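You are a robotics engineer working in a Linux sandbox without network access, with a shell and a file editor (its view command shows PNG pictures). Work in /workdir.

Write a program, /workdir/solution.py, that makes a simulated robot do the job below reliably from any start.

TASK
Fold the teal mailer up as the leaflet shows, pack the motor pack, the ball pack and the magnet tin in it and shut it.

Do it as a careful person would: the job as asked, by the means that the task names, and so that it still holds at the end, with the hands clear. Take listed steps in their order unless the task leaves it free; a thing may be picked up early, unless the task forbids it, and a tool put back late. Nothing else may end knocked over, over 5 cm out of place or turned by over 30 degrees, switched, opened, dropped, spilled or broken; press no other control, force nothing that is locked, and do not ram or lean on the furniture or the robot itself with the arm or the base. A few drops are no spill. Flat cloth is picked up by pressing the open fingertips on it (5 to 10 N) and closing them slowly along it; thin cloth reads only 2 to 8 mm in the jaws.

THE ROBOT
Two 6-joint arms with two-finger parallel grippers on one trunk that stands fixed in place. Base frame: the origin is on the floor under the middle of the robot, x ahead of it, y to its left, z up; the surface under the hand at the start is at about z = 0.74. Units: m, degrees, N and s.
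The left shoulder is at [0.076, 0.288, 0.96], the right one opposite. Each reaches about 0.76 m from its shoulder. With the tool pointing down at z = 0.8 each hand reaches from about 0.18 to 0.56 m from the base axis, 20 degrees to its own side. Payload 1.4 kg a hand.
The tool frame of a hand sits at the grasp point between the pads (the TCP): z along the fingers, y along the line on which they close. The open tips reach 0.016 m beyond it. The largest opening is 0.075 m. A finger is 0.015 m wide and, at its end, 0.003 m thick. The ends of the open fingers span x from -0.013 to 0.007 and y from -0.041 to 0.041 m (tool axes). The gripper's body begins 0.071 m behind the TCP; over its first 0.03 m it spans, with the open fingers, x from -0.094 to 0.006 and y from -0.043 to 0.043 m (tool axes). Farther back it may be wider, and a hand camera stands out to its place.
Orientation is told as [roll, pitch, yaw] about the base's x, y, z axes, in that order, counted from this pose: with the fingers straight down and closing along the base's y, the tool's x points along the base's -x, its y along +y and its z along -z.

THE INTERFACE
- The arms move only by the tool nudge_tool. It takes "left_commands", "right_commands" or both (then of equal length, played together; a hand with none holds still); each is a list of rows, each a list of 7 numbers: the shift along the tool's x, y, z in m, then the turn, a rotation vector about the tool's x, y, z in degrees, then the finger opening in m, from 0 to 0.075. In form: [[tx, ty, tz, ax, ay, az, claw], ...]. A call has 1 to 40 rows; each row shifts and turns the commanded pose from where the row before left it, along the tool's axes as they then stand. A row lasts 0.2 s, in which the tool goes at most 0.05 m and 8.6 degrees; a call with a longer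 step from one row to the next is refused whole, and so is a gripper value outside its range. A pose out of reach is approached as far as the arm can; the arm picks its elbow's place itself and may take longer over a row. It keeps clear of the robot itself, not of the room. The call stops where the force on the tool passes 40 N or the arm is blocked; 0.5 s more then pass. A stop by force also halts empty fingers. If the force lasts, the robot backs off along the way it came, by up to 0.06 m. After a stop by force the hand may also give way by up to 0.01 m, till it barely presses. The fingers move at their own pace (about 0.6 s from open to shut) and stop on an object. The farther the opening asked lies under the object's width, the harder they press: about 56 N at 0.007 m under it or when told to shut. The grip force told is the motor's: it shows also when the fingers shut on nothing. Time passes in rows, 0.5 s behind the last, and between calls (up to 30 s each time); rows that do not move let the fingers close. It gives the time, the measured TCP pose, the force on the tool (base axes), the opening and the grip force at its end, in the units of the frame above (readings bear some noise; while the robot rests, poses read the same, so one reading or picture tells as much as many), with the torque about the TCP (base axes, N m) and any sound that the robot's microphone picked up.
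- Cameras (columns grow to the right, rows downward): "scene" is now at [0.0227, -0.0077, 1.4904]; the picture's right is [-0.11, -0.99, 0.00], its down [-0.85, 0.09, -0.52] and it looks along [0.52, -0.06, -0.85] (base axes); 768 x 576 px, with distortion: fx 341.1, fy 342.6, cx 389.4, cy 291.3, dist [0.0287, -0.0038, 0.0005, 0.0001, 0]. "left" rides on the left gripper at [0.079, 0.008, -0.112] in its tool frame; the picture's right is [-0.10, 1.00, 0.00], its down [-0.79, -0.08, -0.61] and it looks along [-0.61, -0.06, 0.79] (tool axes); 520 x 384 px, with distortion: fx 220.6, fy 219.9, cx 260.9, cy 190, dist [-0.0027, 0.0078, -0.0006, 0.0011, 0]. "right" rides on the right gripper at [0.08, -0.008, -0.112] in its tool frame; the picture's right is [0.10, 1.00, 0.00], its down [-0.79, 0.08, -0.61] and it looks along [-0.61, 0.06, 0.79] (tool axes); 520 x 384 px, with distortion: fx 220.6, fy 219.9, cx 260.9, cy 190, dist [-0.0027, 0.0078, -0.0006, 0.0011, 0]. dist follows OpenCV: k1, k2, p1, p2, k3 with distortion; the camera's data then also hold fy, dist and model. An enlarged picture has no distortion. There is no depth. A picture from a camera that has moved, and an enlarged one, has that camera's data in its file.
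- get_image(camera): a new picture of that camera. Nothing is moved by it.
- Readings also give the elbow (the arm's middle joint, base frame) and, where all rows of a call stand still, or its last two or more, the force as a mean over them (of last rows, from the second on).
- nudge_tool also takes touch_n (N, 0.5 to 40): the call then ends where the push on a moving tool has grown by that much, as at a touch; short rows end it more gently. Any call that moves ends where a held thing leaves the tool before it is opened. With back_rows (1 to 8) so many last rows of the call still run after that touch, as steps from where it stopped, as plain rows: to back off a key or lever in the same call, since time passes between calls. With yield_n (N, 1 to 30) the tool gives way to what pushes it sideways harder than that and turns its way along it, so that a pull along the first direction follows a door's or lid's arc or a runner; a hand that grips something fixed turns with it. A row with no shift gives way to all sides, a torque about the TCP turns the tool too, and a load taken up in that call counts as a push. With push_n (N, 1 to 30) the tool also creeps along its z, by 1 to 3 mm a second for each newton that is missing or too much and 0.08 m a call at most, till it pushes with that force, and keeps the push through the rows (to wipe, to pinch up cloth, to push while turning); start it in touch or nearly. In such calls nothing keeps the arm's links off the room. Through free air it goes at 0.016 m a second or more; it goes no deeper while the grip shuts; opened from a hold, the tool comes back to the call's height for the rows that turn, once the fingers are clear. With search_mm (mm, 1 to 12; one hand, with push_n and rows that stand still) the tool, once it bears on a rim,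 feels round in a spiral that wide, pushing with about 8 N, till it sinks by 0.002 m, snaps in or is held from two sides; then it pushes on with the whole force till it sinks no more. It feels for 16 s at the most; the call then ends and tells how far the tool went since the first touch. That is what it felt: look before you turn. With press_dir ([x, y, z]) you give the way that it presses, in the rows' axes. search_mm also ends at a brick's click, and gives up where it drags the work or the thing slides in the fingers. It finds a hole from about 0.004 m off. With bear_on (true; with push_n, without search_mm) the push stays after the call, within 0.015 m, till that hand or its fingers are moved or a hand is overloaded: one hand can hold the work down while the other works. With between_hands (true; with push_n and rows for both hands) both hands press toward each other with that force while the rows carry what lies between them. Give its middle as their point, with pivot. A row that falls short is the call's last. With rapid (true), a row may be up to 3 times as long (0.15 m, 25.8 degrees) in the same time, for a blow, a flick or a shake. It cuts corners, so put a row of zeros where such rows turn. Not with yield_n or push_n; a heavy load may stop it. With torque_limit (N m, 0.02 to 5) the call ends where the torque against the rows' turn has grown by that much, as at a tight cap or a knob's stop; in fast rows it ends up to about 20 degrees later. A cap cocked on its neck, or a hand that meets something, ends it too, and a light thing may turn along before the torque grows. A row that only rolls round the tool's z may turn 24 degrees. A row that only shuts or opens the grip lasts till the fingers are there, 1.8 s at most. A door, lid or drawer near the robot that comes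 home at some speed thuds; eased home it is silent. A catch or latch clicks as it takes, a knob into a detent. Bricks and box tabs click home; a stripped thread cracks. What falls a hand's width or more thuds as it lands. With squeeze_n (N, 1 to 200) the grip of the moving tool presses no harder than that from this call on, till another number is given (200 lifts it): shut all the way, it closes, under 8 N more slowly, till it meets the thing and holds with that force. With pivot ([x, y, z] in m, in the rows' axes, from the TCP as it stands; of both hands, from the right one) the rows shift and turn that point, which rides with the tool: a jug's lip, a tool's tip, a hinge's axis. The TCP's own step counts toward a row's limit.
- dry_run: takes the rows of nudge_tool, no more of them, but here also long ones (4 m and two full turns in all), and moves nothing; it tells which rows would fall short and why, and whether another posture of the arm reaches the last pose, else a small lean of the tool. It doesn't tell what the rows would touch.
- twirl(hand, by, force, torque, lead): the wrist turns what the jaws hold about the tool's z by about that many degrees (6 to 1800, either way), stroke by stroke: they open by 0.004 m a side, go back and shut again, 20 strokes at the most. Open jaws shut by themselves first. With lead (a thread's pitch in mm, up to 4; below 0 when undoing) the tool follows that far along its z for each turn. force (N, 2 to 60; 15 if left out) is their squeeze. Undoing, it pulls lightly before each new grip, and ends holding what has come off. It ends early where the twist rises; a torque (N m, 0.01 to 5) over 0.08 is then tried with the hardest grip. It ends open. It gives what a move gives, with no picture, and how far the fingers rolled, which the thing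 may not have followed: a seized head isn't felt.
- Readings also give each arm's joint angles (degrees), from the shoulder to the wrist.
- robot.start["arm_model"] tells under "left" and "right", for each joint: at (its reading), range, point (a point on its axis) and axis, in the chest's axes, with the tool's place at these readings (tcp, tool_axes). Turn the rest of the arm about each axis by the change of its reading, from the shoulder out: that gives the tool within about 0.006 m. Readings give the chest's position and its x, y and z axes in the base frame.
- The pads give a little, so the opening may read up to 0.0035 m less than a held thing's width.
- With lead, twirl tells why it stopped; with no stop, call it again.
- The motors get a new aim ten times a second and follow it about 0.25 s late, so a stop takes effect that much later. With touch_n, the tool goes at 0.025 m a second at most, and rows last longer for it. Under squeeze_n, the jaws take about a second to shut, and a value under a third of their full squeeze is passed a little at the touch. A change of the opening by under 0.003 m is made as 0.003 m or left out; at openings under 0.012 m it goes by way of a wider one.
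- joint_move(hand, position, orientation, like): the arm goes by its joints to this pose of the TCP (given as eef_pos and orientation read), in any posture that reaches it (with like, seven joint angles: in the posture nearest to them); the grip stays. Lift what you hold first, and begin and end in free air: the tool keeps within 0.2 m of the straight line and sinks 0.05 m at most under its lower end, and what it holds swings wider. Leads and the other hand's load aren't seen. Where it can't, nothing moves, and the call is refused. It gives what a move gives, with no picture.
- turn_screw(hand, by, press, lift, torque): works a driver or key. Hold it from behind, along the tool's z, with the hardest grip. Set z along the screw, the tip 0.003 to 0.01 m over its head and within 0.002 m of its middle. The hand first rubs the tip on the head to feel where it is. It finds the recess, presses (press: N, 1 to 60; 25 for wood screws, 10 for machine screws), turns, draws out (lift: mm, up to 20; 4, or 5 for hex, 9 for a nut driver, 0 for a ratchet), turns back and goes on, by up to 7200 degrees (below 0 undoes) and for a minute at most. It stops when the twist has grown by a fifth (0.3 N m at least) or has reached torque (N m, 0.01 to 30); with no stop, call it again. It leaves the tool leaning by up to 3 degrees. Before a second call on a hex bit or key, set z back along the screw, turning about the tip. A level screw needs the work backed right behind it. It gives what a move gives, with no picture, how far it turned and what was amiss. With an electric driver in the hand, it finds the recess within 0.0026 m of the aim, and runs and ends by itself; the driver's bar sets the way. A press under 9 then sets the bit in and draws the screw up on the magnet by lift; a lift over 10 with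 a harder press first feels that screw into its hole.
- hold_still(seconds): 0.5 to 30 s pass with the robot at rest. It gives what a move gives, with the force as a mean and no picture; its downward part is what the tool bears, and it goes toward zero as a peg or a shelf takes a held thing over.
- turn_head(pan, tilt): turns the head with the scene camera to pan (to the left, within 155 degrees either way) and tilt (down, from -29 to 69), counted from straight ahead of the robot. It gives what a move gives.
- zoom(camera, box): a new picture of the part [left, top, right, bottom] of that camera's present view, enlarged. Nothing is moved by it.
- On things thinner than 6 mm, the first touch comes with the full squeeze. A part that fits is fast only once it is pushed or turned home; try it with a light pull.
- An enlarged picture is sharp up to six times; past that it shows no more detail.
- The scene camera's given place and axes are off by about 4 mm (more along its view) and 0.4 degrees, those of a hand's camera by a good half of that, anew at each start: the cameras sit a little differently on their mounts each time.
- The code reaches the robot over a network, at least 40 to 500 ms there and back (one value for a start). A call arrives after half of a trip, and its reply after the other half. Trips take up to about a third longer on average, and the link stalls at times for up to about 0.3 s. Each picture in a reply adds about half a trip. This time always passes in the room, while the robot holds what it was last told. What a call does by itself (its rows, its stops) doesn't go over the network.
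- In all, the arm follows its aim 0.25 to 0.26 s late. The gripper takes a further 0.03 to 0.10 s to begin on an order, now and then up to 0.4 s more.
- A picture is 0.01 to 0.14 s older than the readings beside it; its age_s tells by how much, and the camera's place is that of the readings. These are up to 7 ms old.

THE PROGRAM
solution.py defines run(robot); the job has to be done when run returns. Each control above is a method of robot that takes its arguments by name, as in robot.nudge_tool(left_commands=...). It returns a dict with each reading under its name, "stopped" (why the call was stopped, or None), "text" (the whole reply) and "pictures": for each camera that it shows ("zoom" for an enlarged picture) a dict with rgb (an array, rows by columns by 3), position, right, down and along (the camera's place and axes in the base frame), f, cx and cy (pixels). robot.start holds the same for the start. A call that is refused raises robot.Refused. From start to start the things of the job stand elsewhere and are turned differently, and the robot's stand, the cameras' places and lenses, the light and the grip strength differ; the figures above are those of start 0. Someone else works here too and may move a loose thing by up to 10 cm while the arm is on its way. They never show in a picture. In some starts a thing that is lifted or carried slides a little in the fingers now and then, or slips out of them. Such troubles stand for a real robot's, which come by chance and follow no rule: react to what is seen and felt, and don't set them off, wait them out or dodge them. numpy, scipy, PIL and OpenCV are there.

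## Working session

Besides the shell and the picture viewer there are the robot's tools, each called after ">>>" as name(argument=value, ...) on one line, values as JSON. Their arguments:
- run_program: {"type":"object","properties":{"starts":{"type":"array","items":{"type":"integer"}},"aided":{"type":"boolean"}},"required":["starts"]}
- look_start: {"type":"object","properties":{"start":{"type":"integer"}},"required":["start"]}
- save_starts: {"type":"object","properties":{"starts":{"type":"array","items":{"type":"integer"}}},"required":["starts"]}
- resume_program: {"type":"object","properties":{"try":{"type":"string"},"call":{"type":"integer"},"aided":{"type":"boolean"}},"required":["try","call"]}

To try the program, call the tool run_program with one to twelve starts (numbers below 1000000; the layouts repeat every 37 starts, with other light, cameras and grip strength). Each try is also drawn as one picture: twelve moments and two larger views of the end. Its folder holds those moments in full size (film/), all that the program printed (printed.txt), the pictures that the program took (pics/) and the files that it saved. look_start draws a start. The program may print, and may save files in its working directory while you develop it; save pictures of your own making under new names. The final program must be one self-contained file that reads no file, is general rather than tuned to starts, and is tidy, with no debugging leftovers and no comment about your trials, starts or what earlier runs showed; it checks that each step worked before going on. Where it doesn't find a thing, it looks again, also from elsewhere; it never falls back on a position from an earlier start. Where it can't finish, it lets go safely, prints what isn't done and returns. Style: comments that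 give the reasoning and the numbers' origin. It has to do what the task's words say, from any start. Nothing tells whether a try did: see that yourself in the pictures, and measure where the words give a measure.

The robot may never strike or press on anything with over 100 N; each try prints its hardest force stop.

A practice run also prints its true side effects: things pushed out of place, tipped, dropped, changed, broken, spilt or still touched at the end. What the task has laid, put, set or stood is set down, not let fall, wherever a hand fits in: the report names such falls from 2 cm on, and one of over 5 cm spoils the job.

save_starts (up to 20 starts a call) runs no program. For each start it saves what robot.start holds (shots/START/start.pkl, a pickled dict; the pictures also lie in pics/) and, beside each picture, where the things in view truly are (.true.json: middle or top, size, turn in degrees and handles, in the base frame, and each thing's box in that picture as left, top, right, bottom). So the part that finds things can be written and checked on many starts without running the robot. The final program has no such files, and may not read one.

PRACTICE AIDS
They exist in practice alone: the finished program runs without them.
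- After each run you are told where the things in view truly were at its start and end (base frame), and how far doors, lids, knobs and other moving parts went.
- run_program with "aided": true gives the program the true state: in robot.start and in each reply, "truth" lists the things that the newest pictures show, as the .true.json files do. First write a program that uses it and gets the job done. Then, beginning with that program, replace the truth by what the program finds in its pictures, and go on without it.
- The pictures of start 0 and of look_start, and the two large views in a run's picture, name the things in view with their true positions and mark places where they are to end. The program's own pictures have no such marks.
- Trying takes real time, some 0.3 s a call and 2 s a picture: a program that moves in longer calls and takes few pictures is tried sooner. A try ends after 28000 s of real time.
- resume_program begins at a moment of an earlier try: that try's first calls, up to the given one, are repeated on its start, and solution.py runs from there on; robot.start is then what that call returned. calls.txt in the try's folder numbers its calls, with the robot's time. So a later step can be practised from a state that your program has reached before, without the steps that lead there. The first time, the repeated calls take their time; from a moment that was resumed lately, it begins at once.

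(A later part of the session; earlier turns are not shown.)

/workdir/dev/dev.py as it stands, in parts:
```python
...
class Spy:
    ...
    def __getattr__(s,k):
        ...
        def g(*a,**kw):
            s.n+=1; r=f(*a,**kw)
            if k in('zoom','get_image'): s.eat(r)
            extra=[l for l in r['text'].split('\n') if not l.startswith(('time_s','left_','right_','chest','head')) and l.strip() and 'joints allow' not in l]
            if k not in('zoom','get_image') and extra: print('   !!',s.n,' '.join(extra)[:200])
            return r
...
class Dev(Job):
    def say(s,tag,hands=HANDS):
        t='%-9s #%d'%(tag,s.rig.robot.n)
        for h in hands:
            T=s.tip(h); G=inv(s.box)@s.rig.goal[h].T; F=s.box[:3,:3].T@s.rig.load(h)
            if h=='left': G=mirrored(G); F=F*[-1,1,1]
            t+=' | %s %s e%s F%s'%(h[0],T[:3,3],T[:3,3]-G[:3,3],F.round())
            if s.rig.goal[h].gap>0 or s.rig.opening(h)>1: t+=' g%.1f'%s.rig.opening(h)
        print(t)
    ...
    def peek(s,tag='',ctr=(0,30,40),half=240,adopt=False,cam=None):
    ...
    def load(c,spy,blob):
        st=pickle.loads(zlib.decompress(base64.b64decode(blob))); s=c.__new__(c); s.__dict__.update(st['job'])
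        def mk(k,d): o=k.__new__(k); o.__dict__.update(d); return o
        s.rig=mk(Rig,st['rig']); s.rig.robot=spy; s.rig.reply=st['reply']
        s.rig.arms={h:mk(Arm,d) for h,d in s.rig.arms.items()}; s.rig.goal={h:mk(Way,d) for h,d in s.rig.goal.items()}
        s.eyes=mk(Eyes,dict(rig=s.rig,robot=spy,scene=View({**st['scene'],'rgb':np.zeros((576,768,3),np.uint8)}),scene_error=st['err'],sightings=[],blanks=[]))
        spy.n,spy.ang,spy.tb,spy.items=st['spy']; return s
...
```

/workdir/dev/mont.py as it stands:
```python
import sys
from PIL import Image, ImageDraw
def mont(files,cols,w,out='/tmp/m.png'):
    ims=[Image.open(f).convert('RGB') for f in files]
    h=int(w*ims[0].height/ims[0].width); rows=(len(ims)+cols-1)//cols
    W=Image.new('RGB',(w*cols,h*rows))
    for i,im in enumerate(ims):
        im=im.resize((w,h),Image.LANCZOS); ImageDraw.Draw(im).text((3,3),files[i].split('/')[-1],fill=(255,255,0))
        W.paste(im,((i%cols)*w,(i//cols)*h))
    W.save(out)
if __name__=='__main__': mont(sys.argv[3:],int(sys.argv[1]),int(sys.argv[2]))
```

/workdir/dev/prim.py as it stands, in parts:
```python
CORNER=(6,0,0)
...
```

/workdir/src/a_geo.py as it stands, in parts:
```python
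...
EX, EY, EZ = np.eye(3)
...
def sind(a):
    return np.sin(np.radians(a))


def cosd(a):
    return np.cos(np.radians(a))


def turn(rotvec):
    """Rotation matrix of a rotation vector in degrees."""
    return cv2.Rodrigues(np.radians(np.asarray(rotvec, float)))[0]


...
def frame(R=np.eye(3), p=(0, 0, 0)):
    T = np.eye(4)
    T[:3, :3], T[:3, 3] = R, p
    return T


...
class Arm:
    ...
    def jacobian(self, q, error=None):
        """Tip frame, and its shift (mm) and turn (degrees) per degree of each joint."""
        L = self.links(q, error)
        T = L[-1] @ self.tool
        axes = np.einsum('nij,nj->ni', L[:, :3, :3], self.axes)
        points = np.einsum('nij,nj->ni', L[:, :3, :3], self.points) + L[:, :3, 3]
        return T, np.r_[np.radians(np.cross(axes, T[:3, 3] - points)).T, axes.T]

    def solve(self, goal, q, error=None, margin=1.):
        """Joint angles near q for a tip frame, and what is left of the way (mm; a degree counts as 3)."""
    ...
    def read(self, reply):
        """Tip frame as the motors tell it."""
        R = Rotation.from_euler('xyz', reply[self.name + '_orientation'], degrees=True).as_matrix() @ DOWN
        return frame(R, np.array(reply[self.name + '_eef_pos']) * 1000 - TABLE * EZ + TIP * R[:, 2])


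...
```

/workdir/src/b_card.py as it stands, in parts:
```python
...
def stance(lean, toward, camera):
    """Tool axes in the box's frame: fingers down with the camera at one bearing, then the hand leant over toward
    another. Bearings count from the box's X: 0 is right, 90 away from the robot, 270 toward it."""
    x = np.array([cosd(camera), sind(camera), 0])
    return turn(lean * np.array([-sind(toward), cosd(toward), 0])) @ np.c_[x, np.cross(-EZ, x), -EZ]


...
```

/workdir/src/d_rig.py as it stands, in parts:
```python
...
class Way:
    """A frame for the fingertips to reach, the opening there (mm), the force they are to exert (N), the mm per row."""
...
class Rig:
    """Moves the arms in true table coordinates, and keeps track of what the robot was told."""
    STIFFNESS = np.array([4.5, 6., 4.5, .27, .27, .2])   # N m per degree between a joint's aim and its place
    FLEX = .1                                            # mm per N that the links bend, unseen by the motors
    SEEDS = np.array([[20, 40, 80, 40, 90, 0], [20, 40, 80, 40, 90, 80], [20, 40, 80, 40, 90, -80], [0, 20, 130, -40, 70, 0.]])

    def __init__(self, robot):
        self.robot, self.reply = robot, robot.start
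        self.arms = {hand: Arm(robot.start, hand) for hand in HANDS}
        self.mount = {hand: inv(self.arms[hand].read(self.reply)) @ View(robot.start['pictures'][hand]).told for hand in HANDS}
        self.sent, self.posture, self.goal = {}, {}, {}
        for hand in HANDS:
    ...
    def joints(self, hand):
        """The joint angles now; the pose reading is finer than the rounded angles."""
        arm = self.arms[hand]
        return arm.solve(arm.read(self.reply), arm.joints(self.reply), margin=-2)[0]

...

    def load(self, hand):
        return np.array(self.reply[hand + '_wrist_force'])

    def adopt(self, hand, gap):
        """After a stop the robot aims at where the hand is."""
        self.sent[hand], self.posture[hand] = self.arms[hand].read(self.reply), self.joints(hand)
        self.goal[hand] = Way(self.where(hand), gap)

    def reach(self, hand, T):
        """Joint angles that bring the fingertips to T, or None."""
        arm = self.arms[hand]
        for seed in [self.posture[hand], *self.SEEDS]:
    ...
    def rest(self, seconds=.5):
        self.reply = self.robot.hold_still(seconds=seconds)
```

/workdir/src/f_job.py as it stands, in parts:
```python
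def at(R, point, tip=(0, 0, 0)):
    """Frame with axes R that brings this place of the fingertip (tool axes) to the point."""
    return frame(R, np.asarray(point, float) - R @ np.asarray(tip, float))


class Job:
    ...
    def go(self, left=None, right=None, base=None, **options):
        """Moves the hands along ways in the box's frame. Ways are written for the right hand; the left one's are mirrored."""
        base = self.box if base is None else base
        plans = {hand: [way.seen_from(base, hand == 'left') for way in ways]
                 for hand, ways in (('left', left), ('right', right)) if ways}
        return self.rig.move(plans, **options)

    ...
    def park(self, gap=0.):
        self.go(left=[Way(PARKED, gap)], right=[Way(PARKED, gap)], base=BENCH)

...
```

>>> resume_program(try="021_start4", call=47, aided=true)

```text
start 4: the program ran to its end; ended at 153 s after 45 calls; force stops 2, the hardest at 40 N; side effects: mailer is still touched; picture: runs/028_start4/film.png
truly, at the start (base frame, m): teal mailer middle [0.412, -0.024, 0.741], turned -104.0 degrees; motor pack middle [0.461, 0.246, 0.749], turned 147.0 degrees; teal mailer inside top [0.416, -0.025, 0.743], turned -104.0 degrees; ball pack middle [0.581, 0.216, 0.748], turned -151.0 degrees; magnet tin middle [0.507, -0.452, 0.748], turned -129.0 degrees; teal mailer right front ear middle [0.302, -0.119, 0.741], turned to -0.0 degrees (shut 90.0, open 0.0); teal mailer right outer wall middle [0.381, -0.15, 0.741], turned to -0.0 degrees (shut 90.0, open 0.0); teal mailer right wall top middle [0.373, -0.184, 0.741], turned to 0.0 degrees (shut 90.0, open 0.0); teal mailer right inner wall middle [0.365, -0.217, 0.741], turned to 0.0 degrees (shut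 90.0, open 0.0); teal mailer left front ear middle [0.359, 0.111, 0.741], turned to -0.0 degrees (shut 90.0, open 0.0); teal mailer front wall middle [0.33, -0.004, 0.741], turned to 0.0 degrees (shut 90.0, open 0.0); teal mailer right back ear middle [0.466, -0.159, 0.741], turned to 0.0 degrees (shut 90.0, open 0.0); teal mailer left outer wall middle [0.443, 0.102, 0.741], turned to -0.0 degrees (shut 90.0, open 0.0); teal mailer back wall middle [0.495, -0.044, 0.741], turned to -0.0 degrees (shut 90.0, open 0.0); teal mailer left wall top middle [0.452, 0.136, 0.741], turned to 0.0 degrees (shut 90.0, open 0.0); teal mailer left inner wall middle [0.46, 0.169, 0.741], turned to 0.0 degrees (shut 90.0, open 0.0)
truly, at the end (base frame, m): teal mailer middle [0.415, 0.001, 0.741], turned -90.0 degrees; motor pack middle [0.464, 0.253, 0.749], turned 154.0 degrees; teal mailer inside top [0.419, 0.001, 0.743], turned -90.0 degrees; magnet tin middle [0.507, -0.452, 0.748], turned -129.0 degrees; teal mailer back wall middle [0.501, 0.001, 0.741], turned to -0.0 degrees (shut 90.0, open 0.0); teal mailer front wall middle [0.331, 0.002, 0.749], turned to 14.7 degrees (shut 90.0, open 0.0); teal mailer right front ear middle [0.331, -0.117, 0.749], turned to 0.1 degrees (shut 90.0, open 0.0); teal mailer left outer wall middle [0.416, 0.131, 0.742], turned to 0.0 degrees (shut 90.0, open 0.0); teal mailer right outer wall middle [0.414, -0.129, 0.742], turned to 0.2 degrees (shut 90.0, open 0.0); teal mailer left back ear middle [0.5, 0.12, 0.742], turned to 0.1 degrees (shut 90.0, open 0.0); teal mailer right back ear middle [0.498, -0.118, 0.742], turned to 0.0 degrees (shut 90.0, open 0.0); teal mailer left front ear middle [0.333, 0.121, 0.749], turned to 0.1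 degrees (shut 90.0, open 0.0); teal mailer lid middle [0.585, 0.0, 0.741], turned to -0.0 degrees (shut 90.0, open 0.0); teal mailer left wall top middle [0.417, 0.166, 0.742], turned to 0.3 degrees (shut 90.0, open 0.0); teal mailer right wall top middle [0.414, -0.163, 0.742], turned to 0.3 degrees (shut 90.0, open 0.0); teal mailer left lid wing middle [0.586, 0.11, 0.742], turned to 0.0 degrees (shut 90.0, open 0.0)
truly, parts that move: teal mailer right front ear turns from 90 (shut) to 0 (open) degrees: -0 at the start, -0 to 0.1 on the way, 0.1 at the end; teal mailer right outer wall turns from 90 (shut) to 0 (open) degrees: -0 at the start, -0 to 0.3 on the way, 0.2 at the end; teal mailer right wall top turns from 90 (shut) to 0 (open) degrees: 0 at the start, 0 to 0.4 on the way, 0.3 at the end; teal mailer right inner wall turns from 90 (shut) to 0 (open) degrees: 0 at the start, 0 to 0 on the way, -0 at the end; teal mailer left front ear turns from 90 (shut) to 0 (open) degrees: -0 at the start, -0 to 0.1 on the way, 0.1 at the end; teal mailer front wall turns from 90 (shut) to 0 (open) degrees: 0 at the start, 0 to 36 on the way, 14.7 at the end; teal mailer right back ear turns from 90 (shut) to 0 (open) degrees: 0 at the start, 0 to 0.1 on the way, 0 at the end; teal mailer left outer wall turns from 90 (shut) to 0 (open) degrees: -0 at the start, -0 to 0.2 on the way, 0 at the end
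 -2. -9.]
  ~ box d=[-1.1 13.7  1.4] tilt 1 F 14 B 1
   !! 57 stops so far: 1, the hardest at 40 N
20        #57 | r [ 28.8 -98.3  18. ] e[ 0.3 17.8  4.4] F[ 2. -3. -6.]
  ~ box d=[-1.1 13.7  1.4] tilt 1 F 18 B 1
   !! 59 stops so far: 1, the hardest at 40 N
25        #59 | r [ 28.7 -96.6  23.1] e[ 0.2 17.5  4.4] F[ 1. -5. -5.]
  ~ box d=[-1.1 13.7  1.4] tilt 1 F 22 B 1
   !! 61 stops so far: 1, the hardest at 40 N
30        #61 | r [ 28.6 -94.7  28.3] e[ 0.2 17.1  4.6] F[ 1. -4. -5.]
  ~ box d=[-1.1 13.7  1.4] tilt 1 F 26 B 1
   !! 63 stops so far: 1, the hardest at 40 N
40        #63 | r [ 28.6 -88.6  37.4] e[ 0.1 17.   4.6] F[ 2. -4. -6.]
  ~ box d=[-1.1 13.7  1.4] tilt 1 F 36 B 1
   !! 65 stops so far: 1, the hardest at 40 N
  ~rest box d=[-1.1 13.7  1.4] tilt 0 F 15
   !! 67 stops so far: 1, the hardest at 40 N
60        #67 | r [ 23.2 -62.9  59.4] e[-5.2 26.3 12.1] F[-1. -0. -1.]
  ~ box d=[-1.2 15.7  2.4] tilt 0 F 14
   !! 69 stops so far: 1, the hardest at 40 N
  ~rest box d=[-1.2 15.7  2.4] tilt 0 F 14
   !! 71 stops so far: 1, the hardest at 40 N
75        #71 | r [ 22.9 -47.9  66.4] e[-5.5 26.2 12.4] F[ 2. -3. -0.]
  ~ box d=[-0.3 16.8  2.4] tilt 0 F 15
   !! 73 stops so far: 1, the hardest at 40 N
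  ~rest box d=[-0.3 16.8  2.4] tilt 0 F 15
   !! 75 stops so far: 1, the hardest at 40 N
90        #75 | r [ 24.8 -30.2  70.6] e[-5.3 27.7 14. ] F[-1.  0. -1.]
  ~ box d=[-0.3 16.8  2.4] tilt 0 F 15
   !! 77 stops so far: 1, the hardest at 40 N
  ~rest box d=[-0.3 16.8  2.4] tilt 0 F 15
   !! 79 stops so far: 1, the hardest at 40 N
110       #79 | r [ 28.7 -15.8  65.6] e[-1.4 24.3 11.5] F[ 2. -3.  1.]
  ~ box d=[-0.4 17.8  2.4] tilt 0 F 15
   !! 81 stops so far: 1, the hardest at 40 N
  ~rest box d=[-0.4 17.8  2.4] tilt 0 F 15
   !! 83 stops so far: 1, the hardest at 40 N
130       #83 | r [ 28.3 -15.   51.6] e[-1.8  9.2  6.2] F[ 2. -9.  3.]
  ~ box d=[-0.4 17.8  2.4] tilt 0 F 15
   !! 85 stops so far: 1, the hardest at 40 N
  ~rest box d=[-0.4 17.8  2.4] tilt 0 F 15
   !! 87 stops so far: 2, the hardest at 40 N stopped in row 12 (right hand): the force on the tool passed its limit at 40 N (the readings are from after the stop) (hand on the other arm); the commanded pose i
150       #87 | r [ 24.  -17.5  46.6] e[0. 0. 0.] F[ 1. -1.  3.]
  ~ box d=[-3.6 21.6  2.4] tilt 0 F 15
   !! 89 stops so far: 2, the hardest at 40 N
  ~rest box d=[-4.7 23.5  3.4] tilt 0 F 15
   !! 91 stops so far: 2, the hardest at 40 N
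  ~later box d=[-3.7 23.6  3.4] tilt 0 F 15
```

```bash
cd /workdir && head -12 runs/028_start4/printed.txt; python3 dev/mont.py 2 600 $(ls runs/028_start4/pics/*zoom.png | sed -n '2p;8p;9p;10p')
```

```text
land      #49 | l [ 0.7 19.4  0.2] e[ 5.9 -5.6 -5.8] F[ 2. -3. 26.] g30.1 | r [  28.9 -130.2   -8.3] e[ 0.5 -0.8 -0.3] F[0. 0. 1.]
   !! 50 stops so far: 1, the hardest at 40 N stopped in row 1 (left hand): the force on the tool passed its limit at 40 N (the readings are from after the stop); the commanded pose is now the measured one
pre       #50 | l [-5.  23.1  5.4] e[ 0.2 -1.9 -0.6] F[-0.  2.  7.] g29.7 | r [  29.9 -121.4   -7.8] e[0. 0. 0.] F[-1.  1. -1.]
   !! 51 stops so far: 1, the hardest at 40 N
5         #51 | r [  29.  -102.7    0.7] e[ 0.6 16.6  3.3] F[ 0. -2. -3.]
  ~ box d=[-1.1 12.7  1.4] tilt 0 F 6
   !! 53 stops so far: 1, the hardest at 40 N
10        #53 | r [  28.9 -100.8    7.4] e[ 0.5 17.9  4.5] F[ 2. -4. -4.]
  ~ box d=[-2.1 13.6  1.4] tilt 0 F 11
   !! 55 stops so far: 1, the hardest at 40 N
15        #55 | r [ 28.7 -99.7  13.4] e[ 0.2 17.9  5.1] F[-0. -2. -9.]
  ~ box d=[-1.1 13.7  1.4] tilt 1 F 14 B 1
```

View /tmp/m.png

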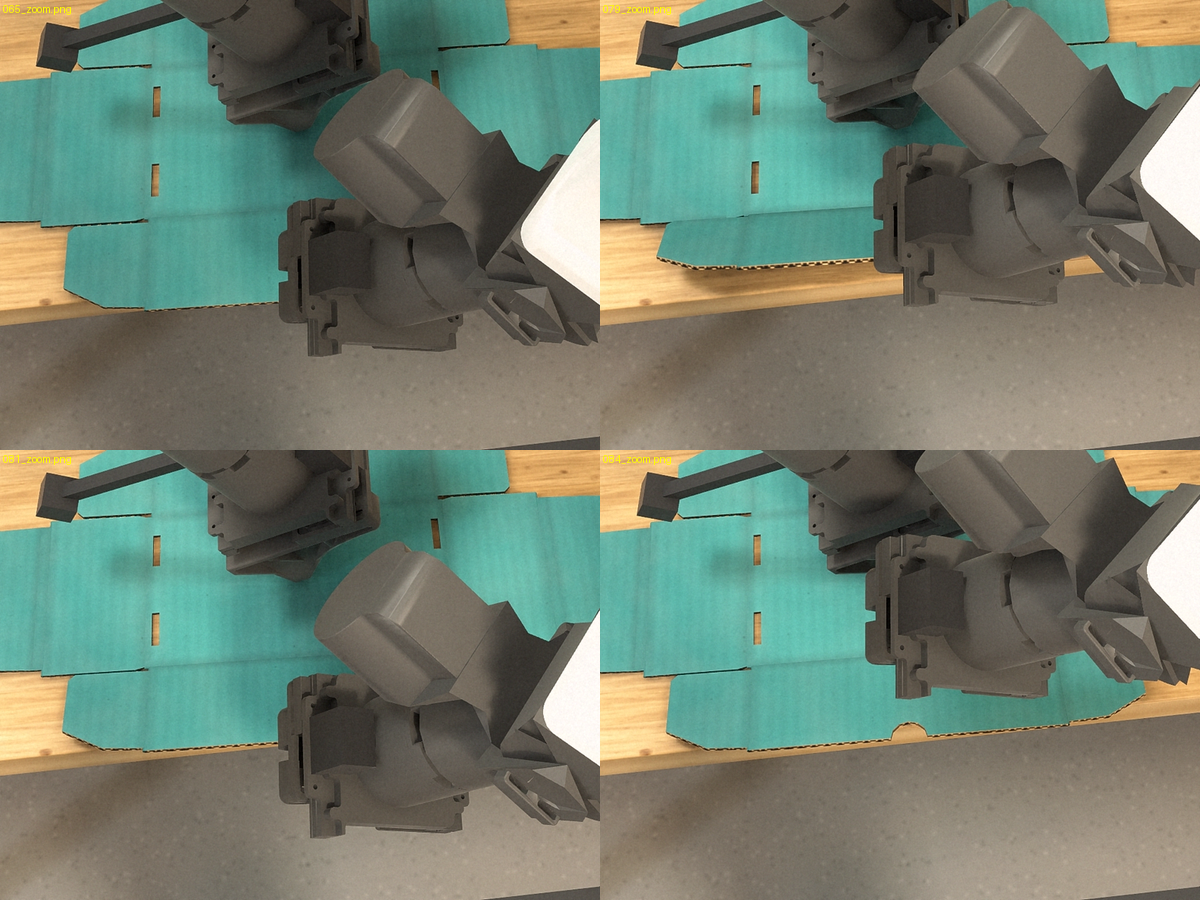

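```bash
cd /workdir && python3 - <<'E'
s=open('src/d_rig.py').read()
s=s.replace("""    def load(self, hand):
        return np.array(self.reply[hand + '_wrist_force'])
""","""    def load(self, hand):
        return np.array(self.reply[hand + '_wrist_force'])

    def felt(self, hand):
        \"\"\"The force that the fingertips exert, from how far each joint lags its aim. Across the tool it is good to
        half a newton, as the wrist has little friction; along the tool only to some newtons.\"\"\"
        arm, q = self.arms[hand], self.joints(hand)
        torque = (arm.solve(self.sent[hand], q, margin=-2)[0] - q) * self.STIFFNESS
        lever = np.degrees(arm.jacobian(q)[1][:3].T) / 1000
        return np.linalg.lstsq(lever / self.FRICTION[:, None], torque / self.FRICTION, rcond=None)[0]
""").replace("""    FLEX = .1 ""","""    FRICTION = np.array([1., 1., 1., .06, .06, .06])     # N m
    FLEX = .1 """)
open('src/d_rig.py','w').write(s)
s=open('dev/dev.py').read()
s=s.replace("F=s.box[:3,:3].T@s.rig.load(h)","F=-s.box[:3,:3].T@s.rig.load(h); f=s.box[:3,:3].T@s.rig.felt(h)").replace("F=F*[-1,1,1]","F=F*[-1,1,1]; f=f*[-1,1,1]").replace("""e%s F%s'%(h[0],T[:3,3],T[:3,3]-G[:3,3],F.round())""","""e%s F%s f%s'%(h[0],T[:3,3],T[:3,3]-G[:3,3],F.round().astype(int),f)""")
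s=s.replace("and 'joints allow' not in l]","and 'joints allow' not in l and not l.startswith('stops so far')]")
open('dev/dev.py','w').write(s)
E
cat > dev/x4.py <<'E'
def main(s):
    for h,ang,p in (('left',(30,0,0),(0,25,3)),('right',(35,270,270),(60,0,3)),('right',(0,0,270),(60,0,3))):
        R=stance(*ang); p=np.array(p); G=30
        s.go(**{h:[Way(at(R,p+100*EZ,CORNER),G),Way(at(R,p+6*EZ,CORNER),G)]}); s.say('above',[h])
        s.go(**{h:[Way(at(R,p-2*EZ,CORNER),G,pace=4)]}); s.say('touch',[h])
        f0=2
        for f in (6,12,18,24):
            s.go(**{h:[Way(at(R,p,CORNER),G,force=-x*EZ) for x in np.linspace(f0,f,4)[1:]]}); s.say('%dN'%f,[h]); f0=f
        s.rig.rest(3); s.say('later',[h])
        s.go(**{h:[Way(at(R,p,CORNER),G,force=-x*EZ) for x in (18,12,6,0)]+[Way(at(R,p+100*EZ,CORNER),G)]}); s.park()
    s.peek()
E
./mk x4 runs/021_start4/flat.state
```

```text
(no output)
```

>>> resume_program(try="021_start4", call=47, aided=true)

```text
start 4: the program ran to its end; ended at 122 s after 28 calls; force stops 0; side effects: none; picture: runs/029_start4/film.png
truly, at the start (base frame, m): teal mailer middle [0.412, -0.024, 0.741], turned -104.0 degrees; motor pack middle [0.461, 0.246, 0.749], turned 147.0 degrees; teal mailer inside top [0.416, -0.025, 0.743], turned -104.0 degrees; ball pack middle [0.581, 0.216, 0.748], turned -151.0 degrees; magnet tin middle [0.507, -0.452, 0.748], turned -129.0 degrees; teal mailer right front ear middle [0.302, -0.119, 0.741], turned to -0.0 degrees (shut 90.0, open 0.0); teal mailer right outer wall middle [0.381, -0.15, 0.741], turned to -0.0 degrees (shut 90.0, open 0.0); teal mailer right wall top middle [0.373, -0.184, 0.741], turned to 0.0 degrees (shut 90.0, open 0.0); teal mailer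 right inner wall middle [0.365, -0.217, 0.741], turned to 0.0 degrees (shut 90.0, open 0.0); teal mailer left front ear middle [0.359, 0.111, 0.741], turned to -0.0 degrees (shut 90.0, open 0.0); teal mailer front wall middle [0.33, -0.004, 0.741], turned to 0.0 degrees (shut 90.0, open 0.0); teal mailer right back ear middle [0.466, -0.159, 0.741], turned to 0.0 degrees (shut 90.0, open 0.0); teal mailer left outer wall middle [0.443, 0.102, 0.741], turned to -0.0 degrees (shut 90.0, open 0.0); teal mailer back wall middle [0.495, -0.044, 0.741], turned to -0.0 degrees (shut 90.0, open 0.0); teal mailer left wall top middle [0.452, 0.136, 0.741], turned to 0.0 degrees (shut 90.0, open 0.0); teal mailer left inner wall middle [0.46, 0.169, 0.741], turned to 0.0 degrees (shut 90.0, open 0.0)
truly, at the end (base frame, m): teal mailer middle [0.391, -0.001, 0.741], turned -93.0 degrees; motor pack middle [0.461, 0.246, 0.749], turned 147.0 degrees; teal mailer inside top [0.395, -0.001, 0.743], turned -93.0 degrees; ball pack middle [0.581, 0.216, 0.748], turned -151.0 degrees; magnet tin middle [0.507, -0.452, 0.748], turned -129.0 degrees; teal mailer right inner wall middle [0.38, -0.2, 0.742], turned to -0.0 degrees (shut 90.0, open 0.0); teal mailer left inner wall middle [0.403, 0.198, 0.742], turned to -0.0 degrees (shut 90.0, open 0.0); teal mailer right wall top middle [0.382, -0.166, 0.742], turned to 0.4 degrees (shut 90.0, open 0.0); teal mailer left wall top middle [0.401, 0.164, 0.742], turned to 0.5 degrees (shut 90.0, open 0.0); teal mailer right outer wall middle [0.384, -0.131, 0.742], turned to 0.0 degrees (shut 90.0, open 0.0); teal mailer right front ear middle [0.301, -0.115, 0.742], turned to 0.0 degrees (shut 90.0, open 0.0); teal mailer left front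 ear middle [0.314, 0.122, 0.742], turned to 0.0 degrees (shut 90.0, open 0.0); teal mailer left outer wall middle [0.399, 0.129, 0.742], turned to 0.0 degrees (shut 90.0, open 0.0); teal mailer right back ear middle [0.469, -0.124, 0.742], turned to 0.1 degrees (shut 90.0, open 0.0); teal mailer left back ear middle [0.482, 0.113, 0.742], turned to 0.0 degrees (shut 90.0, open 0.0); teal mailer right lid wing middle [0.555, -0.121, 0.742], turned to 0.0 degrees (shut 90.0, open 0.0)
truly, parts that move: teal mailer right front ear turns from 90 (shut) to 0 (open) degrees: -0 at the start, -0 to -0 on the way, 0 at the end; teal mailer right outer wall turns from 90 (shut) to 0 (open) degrees: -0 at the start, -0 to -0 on the way, 0 at the end; teal mailer right wall top turns from 90 (shut) to 0 (open) degrees: 0 at the start, 0 to 0.4 on the way, 0.4 at the end; teal mailer right inner wall turns from 90 (shut) to 0 (open) degrees: 0 at the start, 0 to 0 on the way, -0 at the end; teal mailer left front ear turns from 90 (shut) to 0 (open) degrees: -0 at the start, -0 to -0 on the way, 0 at the end; teal mailer front wall turns from 90 (shut) to 0 (open) degrees: 0 at the start, 0 to 0.1 on the way, 0.1 at the end; teal mailer right back ear turns from 90 (shut) to 0 (open) degrees: 0 at the start, 0 to 0.1 on the way, 0.1 at the end; teal mailer left outer wall turns from 90 (shut) to 0 (open) degrees: -0 at the start, -0 to -0 on the way, 0 at the end
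above     #48 | l [-4.6 25.9 14.3] e[0.6 0.9 2.3] F[ 0  2 -4] f[-1.8 -0.1 -4.2] g30.1
touch     #49 | l [-4.7 24.8  6.7] e[ 0.5 -0.2  2.7] F[ 1  0 -1] f[-2.1  0.  -5.1] g30.1
6N        #50 | l [-3.5 24.5  5.8] e[ 1.6 -0.5 -0.2] F[ 3 -4 -4] f[-1.1  0.2 -7.5] g30.1
12N       #51 | l [-2.8 24.3  4.3] e[ 2.4 -0.7 -1.7] F[ -1   2 -11] f[ -0.7  -0.3 -12.7] g30.1
18N       #52 | l [-1.5 23.8  2.7] e[ 3.7 -1.2 -3.3] F[ -2   2 -19] f[ -0.7   0.1 -17.7] g30.1
24N       #53 | l [ 0.6 21.3  0.5] e[ 5.8 -3.7 -5.5] F[ -1   3 -24] f[ -0.5   0.1 -22.8] g30.1
later     #54 | l [ 0.5 21.3  0.4] e[ 5.7 -3.7 -5.6] F[ -1   2 -25] f[ -0.5   0.1 -22.6] g30.1
above     #57 | r [59.6  4.6 12.4] e[-0.4 -0.4 -0. ] F[-1  0 -1] f[-0.4  0.6 -0.2] g30.1
touch     #58 | r [60.8  4.9  6.2] e[ 0.8 -0.   1.7] F[ 1  0 -7] f[-0.9  3.  -5.7] g29.7
6N        #59 | r [61.6  4.4  5.5] e[ 1.6 -0.5 -1. ] F[ -3   3 -10] f[-0.3  0.6 -6.3] g29.7
12N       #60 | r [61.6  3.   4.4] e[ 1.6 -1.9 -2.1] F[  1   1 -16] f[  0.    0.4 -12.7] g29.7
18N       #61 | r [62.5  1.3  2.7] e[ 2.5 -3.6 -3.8] F[ -2   2 -23] f[ -0.1   0.2 -17.9] g29.7
24N       #62 | r [65.5 -1.5 -1.1] e[ 5.5 -6.5 -7.6] F[  0   1 -26] f[  0.3  -1.8 -18.7] g29.7
later     #63 | r [65.6 -1.5 -1.1] e[ 5.6 -6.5 -7.6] F[  0   1 -25] f[  0.3  -1.8 -18.8] g29.7
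above     #66 | r [60.2  5.9  9.1] e[ 0.2 -0.1  0.1] F[-1  3 -1] f[ 0.4 -0.1 -0.6] g30.1
touch     #67 | r [60.6  5.3  2.3] e[ 0.6 -0.7  1.3] F[-1  3 -6] f[ 0.1 -0.2 -2.3] g30.1
6N        #68 | r [60.8  5.1  1.9] e[ 0.8 -0.9 -1.1] F[ 2 -4 -9] f[ 0.4 -0.1 -5.8] g29.7
12N       #69 | r [61.1  4.8  1. ] e[ 1.1 -1.2 -2. ] F[ -2   3 -15] f[  0.    0.3 -10.8] g29.7
18N       #70 | r [61.1  4.5  0.1] e[ 1.1 -1.5 -2.9] F[ -1   0 -21] f[  0.2  -0.  -16.7] g29.7
24N       #71 | r [61.8  3.1 -1.3] e[ 1.8 -2.9 -4.3] F[  0   0 -26] f[  0.2   0.2 -21.4] g29.7
later     #72 | r [61.9  3.  -1.3] e[ 1.9 -3.  -4.3] F[  1   0 -26] f[  0.2   0.2 -21.5] g29.7
  ~ box d=[-0.3 -0.3  0.4] tilt 0 LT 0
```

```bash
cd /workdir && cat > dev/prim.py <<'E'

CORNER=(6,0,0)
def ramp(T,gap,a,b,n=4): return [Way(T,gap,force=np.array(a)+(np.array(b)-np.array(a))*t) for t in np.linspace(0,1,n+1)[1:]]
def press(R,p,f,gap=0.,c=CORNER,high=50):
    p=np.array(p,float)
    return [Way(at(R,p+high*EZ,c),gap),Way(at(R,p+6*EZ,c),gap),Way(at(R,p-2*EZ,c),gap,pace=4)]+ramp(at(R,p,c),gap,-4*EZ,-f*EZ,5)
def unpress(R,p,f,gap=0.,c=CORNER,high=50):
    p=np.array(p,float)
    return ramp(at(R,p,c),gap,-f*EZ,0*EZ,3)+[Way(at(R,p+6*EZ,c),gap,pace=4),Way(at(R,p+high*EZ,c),gap)]
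E
cat > dev/x3.py <<'E'
def main(s):
    RH=stance(30,0,0); ph=(60,25,3); TH=at(RH,ph,CORNER)
    R=turn(EX*8)@stance(35,0,0); X=22
    def pt(a,r=63,z=-1.5,x=X): return np.array([x,-54-r*cosd(a)+z*sind(a),1.5+r*sind(a)+z*cosd(a)])
    def tan(a): return np.array([0,sind(a),cosd(a)])
    sg=np.sign(R[1,1])
    def face(a,over=10): return at(R,pt(a),(1,sg*3.5,-over))
    def tipon(a,r=52): return at(R,pt(a,r),(6,sg*2,0))
    pk=lambda t='':s.peek(t,half=150,ctr=(0,-60,20))
    s.go(left=[Way(at(RH,(60,25,120),CORNER),40)],right=[Way(frame(p=(0,-10,120))@face(0))])
    s.go(left=press(RH,ph,18,40),right=[Way(frame(p=(0,-10,50))@face(0)),Way(frame(p=-10*EY)@face(0))]); s.say('land')
    s.go(left=ramp(TH,40,-18*EZ,(0,-3,-18)),right=ramp(face(0),0,0*EY,6*EY)); s.say('pre')
    for a in (5,10,15,20,25,30,40):
        s.go(right=[Way(face(a),force=6*EY+min(a/3,4)*EZ,pace=2)]); s.say(str(a),['right']); pk()
    s.go(left=ramp(TH,40,(0,-3,-18),(0,-1,-18)),right=[Way(face(a),force=h*EY) for a,h in ((35,5),(30,3),(25,2),(20,0))]+[Way(frame(p=-20*EY)@face(20),pace=4)]); pk('rest')
    for top in (60,75,90,110,130,150):
        a0=s.folds['front']
        w=[Way(frame(p=-12*EY)@face(a0))]+[Way(face(a) if a<80 else tipon(a),force=(5*EY+3*cosd(a)*EZ if a<80 else 5*tan(a))) for a in np.linspace(a0,top,10)]
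        s.go(right=w); s.say(str(top),['right']); pk()
        s.go(right=[Way(face(a) if a<80 else tipon(a),pace=8) for a in np.arange(top,top-40,-10)]+[Way(at(R,(X,-135,50),CORNER),pace=8)]); pk('rest')
    s.rig.rest(20); pk('later')
E
./mk x3 runs/021_start4/flat.state
```

```text
(no output)
```

>>> resume_program(try="021_start4", call=47, aided=true)

```text
start 4: the program ran to its end; ended at 153 s after 45 calls; force stops 0; side effects: mailer is still touched; picture: runs/030_start4/film.png
truly, at the start (base frame, m): teal mailer middle [0.412, -0.024, 0.741], turned -104.0 degrees; motor pack middle [0.461, 0.246, 0.749], turned 147.0 degrees; teal mailer inside top [0.416, -0.025, 0.743], turned -104.0 degrees; ball pack middle [0.581, 0.216, 0.748], turned -151.0 degrees; magnet tin middle [0.507, -0.452, 0.748], turned -129.0 degrees; teal mailer right front ear middle [0.302, -0.119, 0.741], turned to -0.0 degrees (shut 90.0, open 0.0); teal mailer right outer wall middle [0.381, -0.15, 0.741], turned to -0.0 degrees (shut 90.0, open 0.0); teal mailer right wall top middle [0.373, -0.184, 0.741], turned to 0.0 degrees (shut 90.0, open 0.0); teal mailer right inner wall middle [0.365, -0.217, 0.741], turned to 0.0 degrees (shut 90.0, open 0.0); teal mailer left front ear middle [0.359, 0.111, 0.741], turned to -0.0 degrees (shut 90.0, open 0.0); teal mailer front wall middle [0.33, -0.004, 0.741], turned to 0.0 degrees (shut 90.0, open 0.0); teal mailer right back ear middle [0.466, -0.159, 0.741], turned to 0.0 degrees (shut 90.0, open 0.0); teal mailer left outer wall middle [0.443, 0.102, 0.741], turned to -0.0 degrees (shut 90.0, open 0.0); teal mailer back wall middle [0.495, -0.044, 0.741], turned to -0.0 degrees (shut 90.0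, open 0.0); teal mailer left wall top middle [0.452, 0.136, 0.741], turned to 0.0 degrees (shut 90.0, open 0.0); teal mailer left inner wall middle [0.46, 0.169, 0.741], turned to 0.0 degrees (shut 90.0, open 0.0)
truly, at the end (base frame, m): teal mailer middle [0.397, -0.003, 0.741], turned -90.0 degrees; motor pack middle [0.461, 0.246, 0.749], turned 147.0 degrees; teal mailer inside top [0.401, -0.003, 0.743], turned -90.0 degrees; ball pack middle [0.581, 0.216, 0.748], turned -151.0 degrees; magnet tin middle [0.507, -0.452, 0.748], turned -129.0 degrees; teal mailer left outer wall middle [0.398, 0.127, 0.742], turned to 0.1 degrees (shut 90.0, open 0.0); teal mailer left back ear middle [0.482, 0.115, 0.742], turned to 0.1 degrees (shut 90.0, open 0.0); teal mailer front wall middle [0.314, -0.003, 0.753], turned to 22.2 degrees (shut 90.0, open 0.0); teal mailer back wall middle [0.483, -0.004, 0.742], turned to 0.0 degrees (shut 90.0, open 0.0); teal mailer left wall top middle [0.399, 0.162, 0.742], turned to 0.4 degrees (shut 90.0, open 0.0); teal mailer left front ear middle [0.316, 0.116, 0.753], turned to 0.1 degrees (shut 90.0, open 0.0); teal mailer right front ear middle [0.315, -0.121, 0.753], turned to 0.0 degrees (shut 90.0, open 0.0); teal mailer left inner wall middle [0.399, 0.196, 0.742], turned to -0.0 degrees (shut 90.0, open 0.0); teal mailer left lid wing middle [0.568, 0.106, 0.742], turned to 0.0 degrees (shut 90.0, open 0.0); teal mailer lid middle [0.567, -0.005, 0.742], turned to -0.0 degrees (shut 90.0, open 0.0); teal mailer right back ear middle [0.48, -0.123, 0.742], turned to 0.0 degrees (shut 90.0, open 0.0)
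truly, parts that move: teal mailer right front ear turns from 90 (shut) to 0 (open) degrees: -0 at the start, -0 to -0 on the way, 0 at the end; teal mailer right outer wall turns from 90 (shut) to 0 (open) degrees: -0 at the start, -0 to 0.2 on the way, 0.2 at the end; teal mailer right wall top turns from 90 (shut) to 0 (open) degrees: 0 at the start, 0 to 0.4 on the way, 0.4 at the end; teal mailer right inner wall turns from 90 (shut) to 0 (open) degrees: 0 at the start, 0 to 0 on the way, -0 at the end; teal mailer left front ear turns from 90 (shut) to 0 (open) degrees: -0 at the start, -0 to 0.1 on the way, 0.1 at the end; teal mailer front wall turns from 90 (shut) to 0 (open) degrees: 0 at the start, -0.1 to 49.8 on the way, 22.2 at the end; teal mailer right back ear turns from 90 (shut) to 0 (open) degrees: 0 at the start, 0 to 0.1 on the way, 0 at the end; teal mailer left outer wall turns from 90 (shut) to 0 (open) degrees: -0 at the start, -0 to 0.2 on the way, 0.1 at the end
land      #49 | l [58.3 23.5  2.8] e[ 3.5 -1.5 -3.2] F[  0   2 -18] f[ -0.6  -0.  -17.7] g39.9 | r [  15.8 -129.9   -7.4] e[ 0.4 -0.5  0.6] F[-1  0 -1] f[-2.9  1.  -5.7]
pre       #50 | l [57.2 20.6  2.2] e[ 2.4 -4.4 -3.8] F[  0   0 -18] f[ -0.1  -2.9 -16.5] g39.9 | r [  15.7 -116.2   -6.6] e[0.2 3.2 1.5] F[-1  4 -1] f[-4.4  6.7 -7.2]
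5         #51 | r [  15.2 -115.9   -1.2] e[-0.2  3.4  1.4] F[-2  3  5] f[-2.2  5.8 -2.1]
  ~ box d=[-0.4  0.7  0.4] tilt 0 F 4 LT 0
10        #53 | r [  15.4 -114.9    3.5] e[0.  3.8 0.6] F[0 3 4] f[0.5 4.5 5.3]
  ~ box d=[-0.4  0.7  0.4] tilt 0 F 8 LT 0
15        #55 | r [  16.1 -113.4    9.2] e[0.7 4.3 0.9] F[2 3 6] f[-0.4  4.7  3.8]
  ~ box d=[-0.4  0.7  0.4] tilt 0 F 13 LT 0
20        #57 | r [  16.7 -111.6   14.7] e[1.2 4.5 1.1] F[0 5 5] f[-1.6  5.   1.3]
  ~ box d=[0.6 1.8 0.4] tilt 0 F 16 LT 0
25        #59 | r [  16.9 -110.    19.3] e[1.5 4.1 0.6] F[-1  4  6] f[-0.7  4.8  3.2]
  ~ box d=[0.6 1.8 1.4] tilt 0 F 21 LT 0
30        #61 | r [  16.8 -107.9   24.5] e[1.4 3.8 0.8] F[-2  6  5] f[-1.6  5.5  1.7]
  ~ box d=[0.6 1.8 1.4] tilt 0 F 26 LT 0
40        #63 | r [  17.  -101.6   34.2] e[1.6 4.  1.4] F[-2  6  3] f[-2.5  6.2 -0.8]
  ~ box d=[0.6 1.8 1.4] tilt 0 F 37 LT 0
  ~rest box d=[0.6 1.8 1.4] tilt 0 F 15 LT 0
60        #67 | r [ 15.3 -88.6  47.9] e[-0.2  0.6  0.6] F[1 4 3] f[-0.2  4.9 -0.4]
  ~ box d=[1.4 4.8 2.4] tilt 0 F 50 LT 0
  ~rest box d=[1.4 4.8 2.4] tilt 0 F 22 LT 0
75        #71 | r [ 11.  -55.2  62.8] e[-4.4 18.9  8.9] F[-2  3  1] f[-2.5  1.1 -5.2]
  ~ box d=[1.3 5.8 2.4] tilt 0 F 22 LT 0
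  ~rest box d=[1.3 5.8 2.4] tilt 0 F 22 LT 0
90        #75 | r [ 14.  -38.2  64.9] e[-3.1 19.8  8.3] F[-1  2 -1] f[-2.1  0.9 -4.8]
  ~ box d=[1.3 5.8 2.4] tilt 0 F 22 LT 0
  ~rest box d=[1.3 5.8 2.4] tilt 0 F 22 LT 0
110       #79 | r [ 17.7 -23.8  59.4] e[ 0.6 16.3  5.3] F[-1  3  0] f[-3.   1.1 -6.4]
  ~ box d=[1.3 5.8 2.4] tilt 0 F 22 LT 0
  ~rest box d=[1.3 5.8 2.4] tilt 0 F 22 LT 0
130       #83 | r [ 21.  -12.9  47.3] e[ 3.9 11.3  1.8] F[-2  2 -1] f[-2.6  1.3 -6.1]
  ~ box d=[1.3 5.8 2.4] tilt 0 F 23 LT 0
  ~rest box d=[1.3 5.8 2.4] tilt 0 F 23 LT 0
150       #87 | r [23.8 -8.2 29.4] e[ 6.7  4.  -2.5] F[ 0  2 -2] f[-1.9  0.4 -4.3]
  ~ box d=[1.3 5.8 3.4] tilt 0 F 22 LT 0
  ~rest box d=[1.3 5.8 3.4] tilt 0 F 22 LT 0
  ~later box d=[1.3 5.8 3.4] tilt 0 F 22
```

```bash
cd /workdir && cat > dev/x3.py <<'E'
def main(s):
    RH=stance(30,0,0); ph=(65,25,3); TH=at(RH,ph,CORNER)
    R=turn(EX*8)@stance(35,0,0); X=22
    def pt(a,r=63,z=-1.5,x=X): return np.array([x,-54-r*cosd(a)+z*sind(a),1.5+r*sind(a)+z*cosd(a)])
    def tan(a): return np.array([0,sind(a),cosd(a)])
    sg=np.sign(R[1,1])
    def face(a,over=12): return at(R,pt(a),(1,sg*3.5,-over))
    def tipon(a,r=50): return at(R,pt(a,r),(6,sg*2,0))
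    pk=lambda t='':s.peek(t,half=150,ctr=(0,-60,20),adopt=t=='rest')
    s.go(left=[Way(at(RH,(60,25,120),CORNER),40)],right=[Way(frame(p=(0,-10,120))@face(0))])
    s.go(left=press(RH,ph,18,40),right=[Way(frame(p=(0,-10,50))@face(0)),Way(frame(p=-10*EY)@face(0))])
    s.go(left=ramp(TH,40,-18*EZ,(0,-3,-18)),right=ramp(face(0),0,0*EY,6*EY))
    s.go(right=[Way(face(a),force=6*EY+min(a/3,4)*EZ,pace=2) for a in (5,10,15,20,25,30,40,50,60,70)]); s.say('70',['right']); pk()
    s.go(right=[Way(face(a),force=h*EY) for a,h in ((60,5),(50,3),(40,2),(35,0))]+[Way(frame(p=-20*EY)@face(35),pace=4)]); pk('rest')
    for top,hold in ((90,0),(90,15),(110,0),(130,0),(150,0),(170,0)):
        a0=s.folds['front']
        s.go(right=[Way(frame(p=-12*EY)@face(a0)),Way(face(a0),force=2*EY)])
        w=[Way(face(a) if a<80 else tipon(a),force=(6*EY+2*cosd(a)*EZ if a<80 else 7*tan(a))*min(1,.3+(a-a0)/30)) for a in np.linspace(a0,top,16)]
        s.go(right=w); 
        if hold: s.rig.rest(hold)
        s.say(str(top),['right']); pk()
        s.go(right=[Way(face(a) if a<80 else tipon(a),pace=8) for a in np.arange(top,top/2-10,-10)]+[Way(at(R,(X,-135,50),CORNER),pace=8)]); pk('rest')
    s.rig.rest(20); pk('later')
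E
./mk x3 runs/021_start4/flat.state
```

```text
(no output)
```

>>> resume_program(try="021_start4", call=47, aided=true)

```text
start 4: the program ran to its end; ended at 187 s after 41 calls; force stops 1, the hardest at 41 N; side effects: mailer is still touched; picture: runs/031_start4/film.png
truly, at the start (base frame, m): teal mailer middle [0.412, -0.024, 0.741], turned -104.0 degrees; motor pack middle [0.461, 0.246, 0.749], turned 147.0 degrees; teal mailer inside top [0.416, -0.025, 0.743], turned -104.0 degrees; ball pack middle [0.581, 0.216, 0.748], turned -151.0 degrees; magnet tin middle [0.507, -0.452, 0.748], turned -129.0 degrees; teal mailer right front ear middle [0.302, -0.119, 0.741], turned to -0.0 degrees (shut 90.0, open 0.0); teal mailer right outer wall middle [0.381, -0.15, 0.741], turned to -0.0 degrees (shut 90.0, open 0.0); teal mailer right wall top middle [0.373, -0.184, 0.741], turned to 0.0 degrees (shut 90.0, open 0.0); teal mailer right inner wall middle [0.365, -0.217, 0.741], turned to 0.0 degrees (shut 90.0, open 0.0); teal mailer left front ear middle [0.359, 0.111, 0.741], turned to -0.0 degrees (shut 90.0, open 0.0); teal mailer front wall middle [0.33, -0.004, 0.741], turned to 0.0 degrees (shut 90.0, open 0.0); teal mailer right back ear middle [0.466, -0.159, 0.741], turned to 0.0 degrees (shut 90.0, open 0.0); teal mailer left outer wall middle [0.443, 0.102, 0.741], turned to -0.0 degrees (shut 90.0, open 0.0); teal mailer back wall middle [0.495, -0.044, 0.741], turned to -0.0 degrees (shut 90.0, open 0.0); teal mailer left wall top middle [0.452, 0.136, 0.741], turned to 0.0 degrees (shut 90.0, open 0.0); teal mailer left inner wall middle [0.46, 0.169, 0.741], turned to 0.0 degrees (shut 90.0, open 0.0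)
truly, at the end (base frame, m): teal mailer middle [0.408, -0.004, 0.741], turned -87.0 degrees; motor pack middle [0.461, 0.246, 0.749], turned 147.0 degrees; teal mailer inside top [0.412, -0.003, 0.743], turned -87.0 degrees; ball pack middle [0.581, 0.216, 0.748], turned -151.0 degrees; magnet tin middle [0.507, -0.452, 0.748], turned -129.0 degrees; teal mailer left outer wall middle [0.4, 0.126, 0.742], turned to 0.1 degrees (shut 90.0, open 0.0); teal mailer left back ear middle [0.485, 0.12, 0.742], turned to 0.2 degrees (shut 90.0, open 0.0); teal mailer back wall middle [0.493, 0.002, 0.741], turned to 0.0 degrees (shut 90.0, open 0.0); teal mailer front wall middle [0.349, -0.007, 0.772], turned to 81.4 degrees (shut 90.0, open 0.0); teal mailer left front ear middle [0.338, 0.111, 0.771], turned to -9.6 degrees (shut 90.0, open 0.0); teal mailer left wall top middle [0.398, 0.161, 0.742], turned to 0.3 degrees (shut 90.0, open 0.0); teal mailer right front ear middle [0.352, -0.125, 0.771], turned to -9.6 degrees (shut 90.0, open 0.0); teal mailer left inner wall middle [0.396, 0.195, 0.742], turned to -0.0 degrees (shut 90.0, open 0.0); teal mailer left lid wing middle [0.57, 0.117, 0.742], turned to 0.1 degrees (shut 90.0, open 0.0); teal mailer lid middle [0.577, 0.007, 0.741], turned to -0.0 degrees (shut 90.0, open 0.0); teal mailer right back ear middle [0.499, -0.117, 0.742], turned to 0.2 degrees (shut 90.0, open 0.0)
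truly, parts that move: teal mailer right front ear turns from 90 (shut) to 0 (open) degrees: -0 at the start, -12.9 to -0 on the way, -9.6 at the end; teal mailer right outer wall turns from 90 (shut) to 0 (open) degrees: -0 at the start, -0 to 0.1 on the way, -0 at the end; teal mailer right wall top turns from 90 (shut) to 0 (open) degrees: 0 at the start, 0 to 0.4 on the way, 0.4 at the end; teal mailer right inner wall turns from 90 (shut) to 0 (open) degrees: 0 at the start, 0 to 0 on the way, -0 at the end; teal mailer left front ear turns from 90 (shut) to 0 (open) degrees: -0 at the start, -12.9 to 0.1 on the way, -9.6 at the end; teal mailer front wall turns from 90 (shut) to 0 (open) degrees: 0 at the start, -0.1 to 139 on the way, 81.4 at the end; teal mailer right back ear turns from 90 (shut) to 0 (open) degrees: 0 at the start, 0 to 0.2 on the way, 0.2 at the end; teal mailer left outer wall turns from 90 (shut) to 0 (open) degrees: -0 at the start, -0 to 0.1 on the way, 0.1 at the end
70        #52 | r [ 14.3 -67.3  55.6] e[-0.  11.9  5.1] F[-6  7 -1] f[-4.3  4.8 -2.7]
  ~ box d=[0.6 1.8 1.4] tilt 0 F 76 LT 0
  ~rest box d=[0.6 1.8 1.4] tilt 0 F 37 LT 0
90        #57 | r [ 15.8 -46.6  59.1] e[-1.3 11.4  4.4] F[-2  6  1] f[-1.7  5.  -3.6]
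  ~ box d=[ 1.  1. -0.] tilt 0 F 97 LT 0
  ~rest box d=[ 1.  1. -0.] tilt 0 F 48 LT 0
90        #63 | r [ 14.6 -44.4  60.5] e[-2.5 13.5  5.9] F[-1  4  0] f[-1.7  4.9 -4.4]
  ~ box d=[-0.  1.  1.] tilt 0 F 100 LT 0
  ~rest box d=[-0.  1.  1.] tilt 0 F 58 LT 0
110       #68 | r [ 15.6 -29.3  56.4] e[-1.5 11.4  4.3] F[-2  6 -1] f[-1.5  4.6 -5.1]
  ~ box d=[ 0.  0. -0.] tilt 0 F 117 LT 0
  ~rest box d=[ 0.  0. -0.] tilt 0 F 64 LT 0
130       #73 | r [ 14.7 -20.4  49.4] e[-2.4  5.1  5.5] F[ -5   9 -15] f[ -5.    6.6 -15.4]
  ~ box d=[ 0.  0. -0.] tilt 0 F 128 LT 0
  ~rest box d=[ 0.  0. -0.] tilt 0 F 70 LT 0
150       #78 | r [ 13.5 -17.6  37.2] e[-3.6 -3.6  6.3] F[ -6   9 -25] f[ -8.    8.4 -23.7]
  ~ box d=[ 0.  0. -0.] tilt 0 F 139 LFE -7 LT 0 RFE -7
  ~rest box d=[ 0.  0. -0.] tilt 0 F 77 LFE -1 RFE -1
   !! 83 stopped in row 16 (right hand): the force on the tool passed its limit at 41 N (the readings are from after the stop); the commanded pose is now the measured one
170       #83 | r [  5.5 -20.9  30.3] e[0. 0. 0.] F[-1  3 -4] f[0. 0. 0.]
  ~ box d=[-0.1  7.   2. ] tilt 0 F 139 LFE -13 RFE -13
  ~rest box d=[ 0.8 13.   4. ] tilt 0 F 81 LFE -10 RFE -10
  ~later box d=[ 0.  0. -0.] tilt 0 F 81 LFE -10 RFE -10
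```

```bash
cd /workdir && python3 - <<'E'
s=open('dev/x3.py').read()
s=s.replace("((90,0),(90,15),(110,0),(130,0),(150,0),(170,0))","((116,0),(116,5),(116,10),(116,20),(116,30),(116,60))").replace("if hold: s.rig.rest(hold)","for i in range(0,hold,30): s.rig.rest(min(30,hold))")
s=s.replace("; s.say('70',['right']); pk()","").replace("s.say(str(top),['right']); pk()","s.say(str(hold),['right']); pk(); print(s.rig.reply['time_s'])")
open('dev/x3.py','w').write(s)
E
./mk x3 runs/021_start4/flat.state
```

```text
(no output)
```

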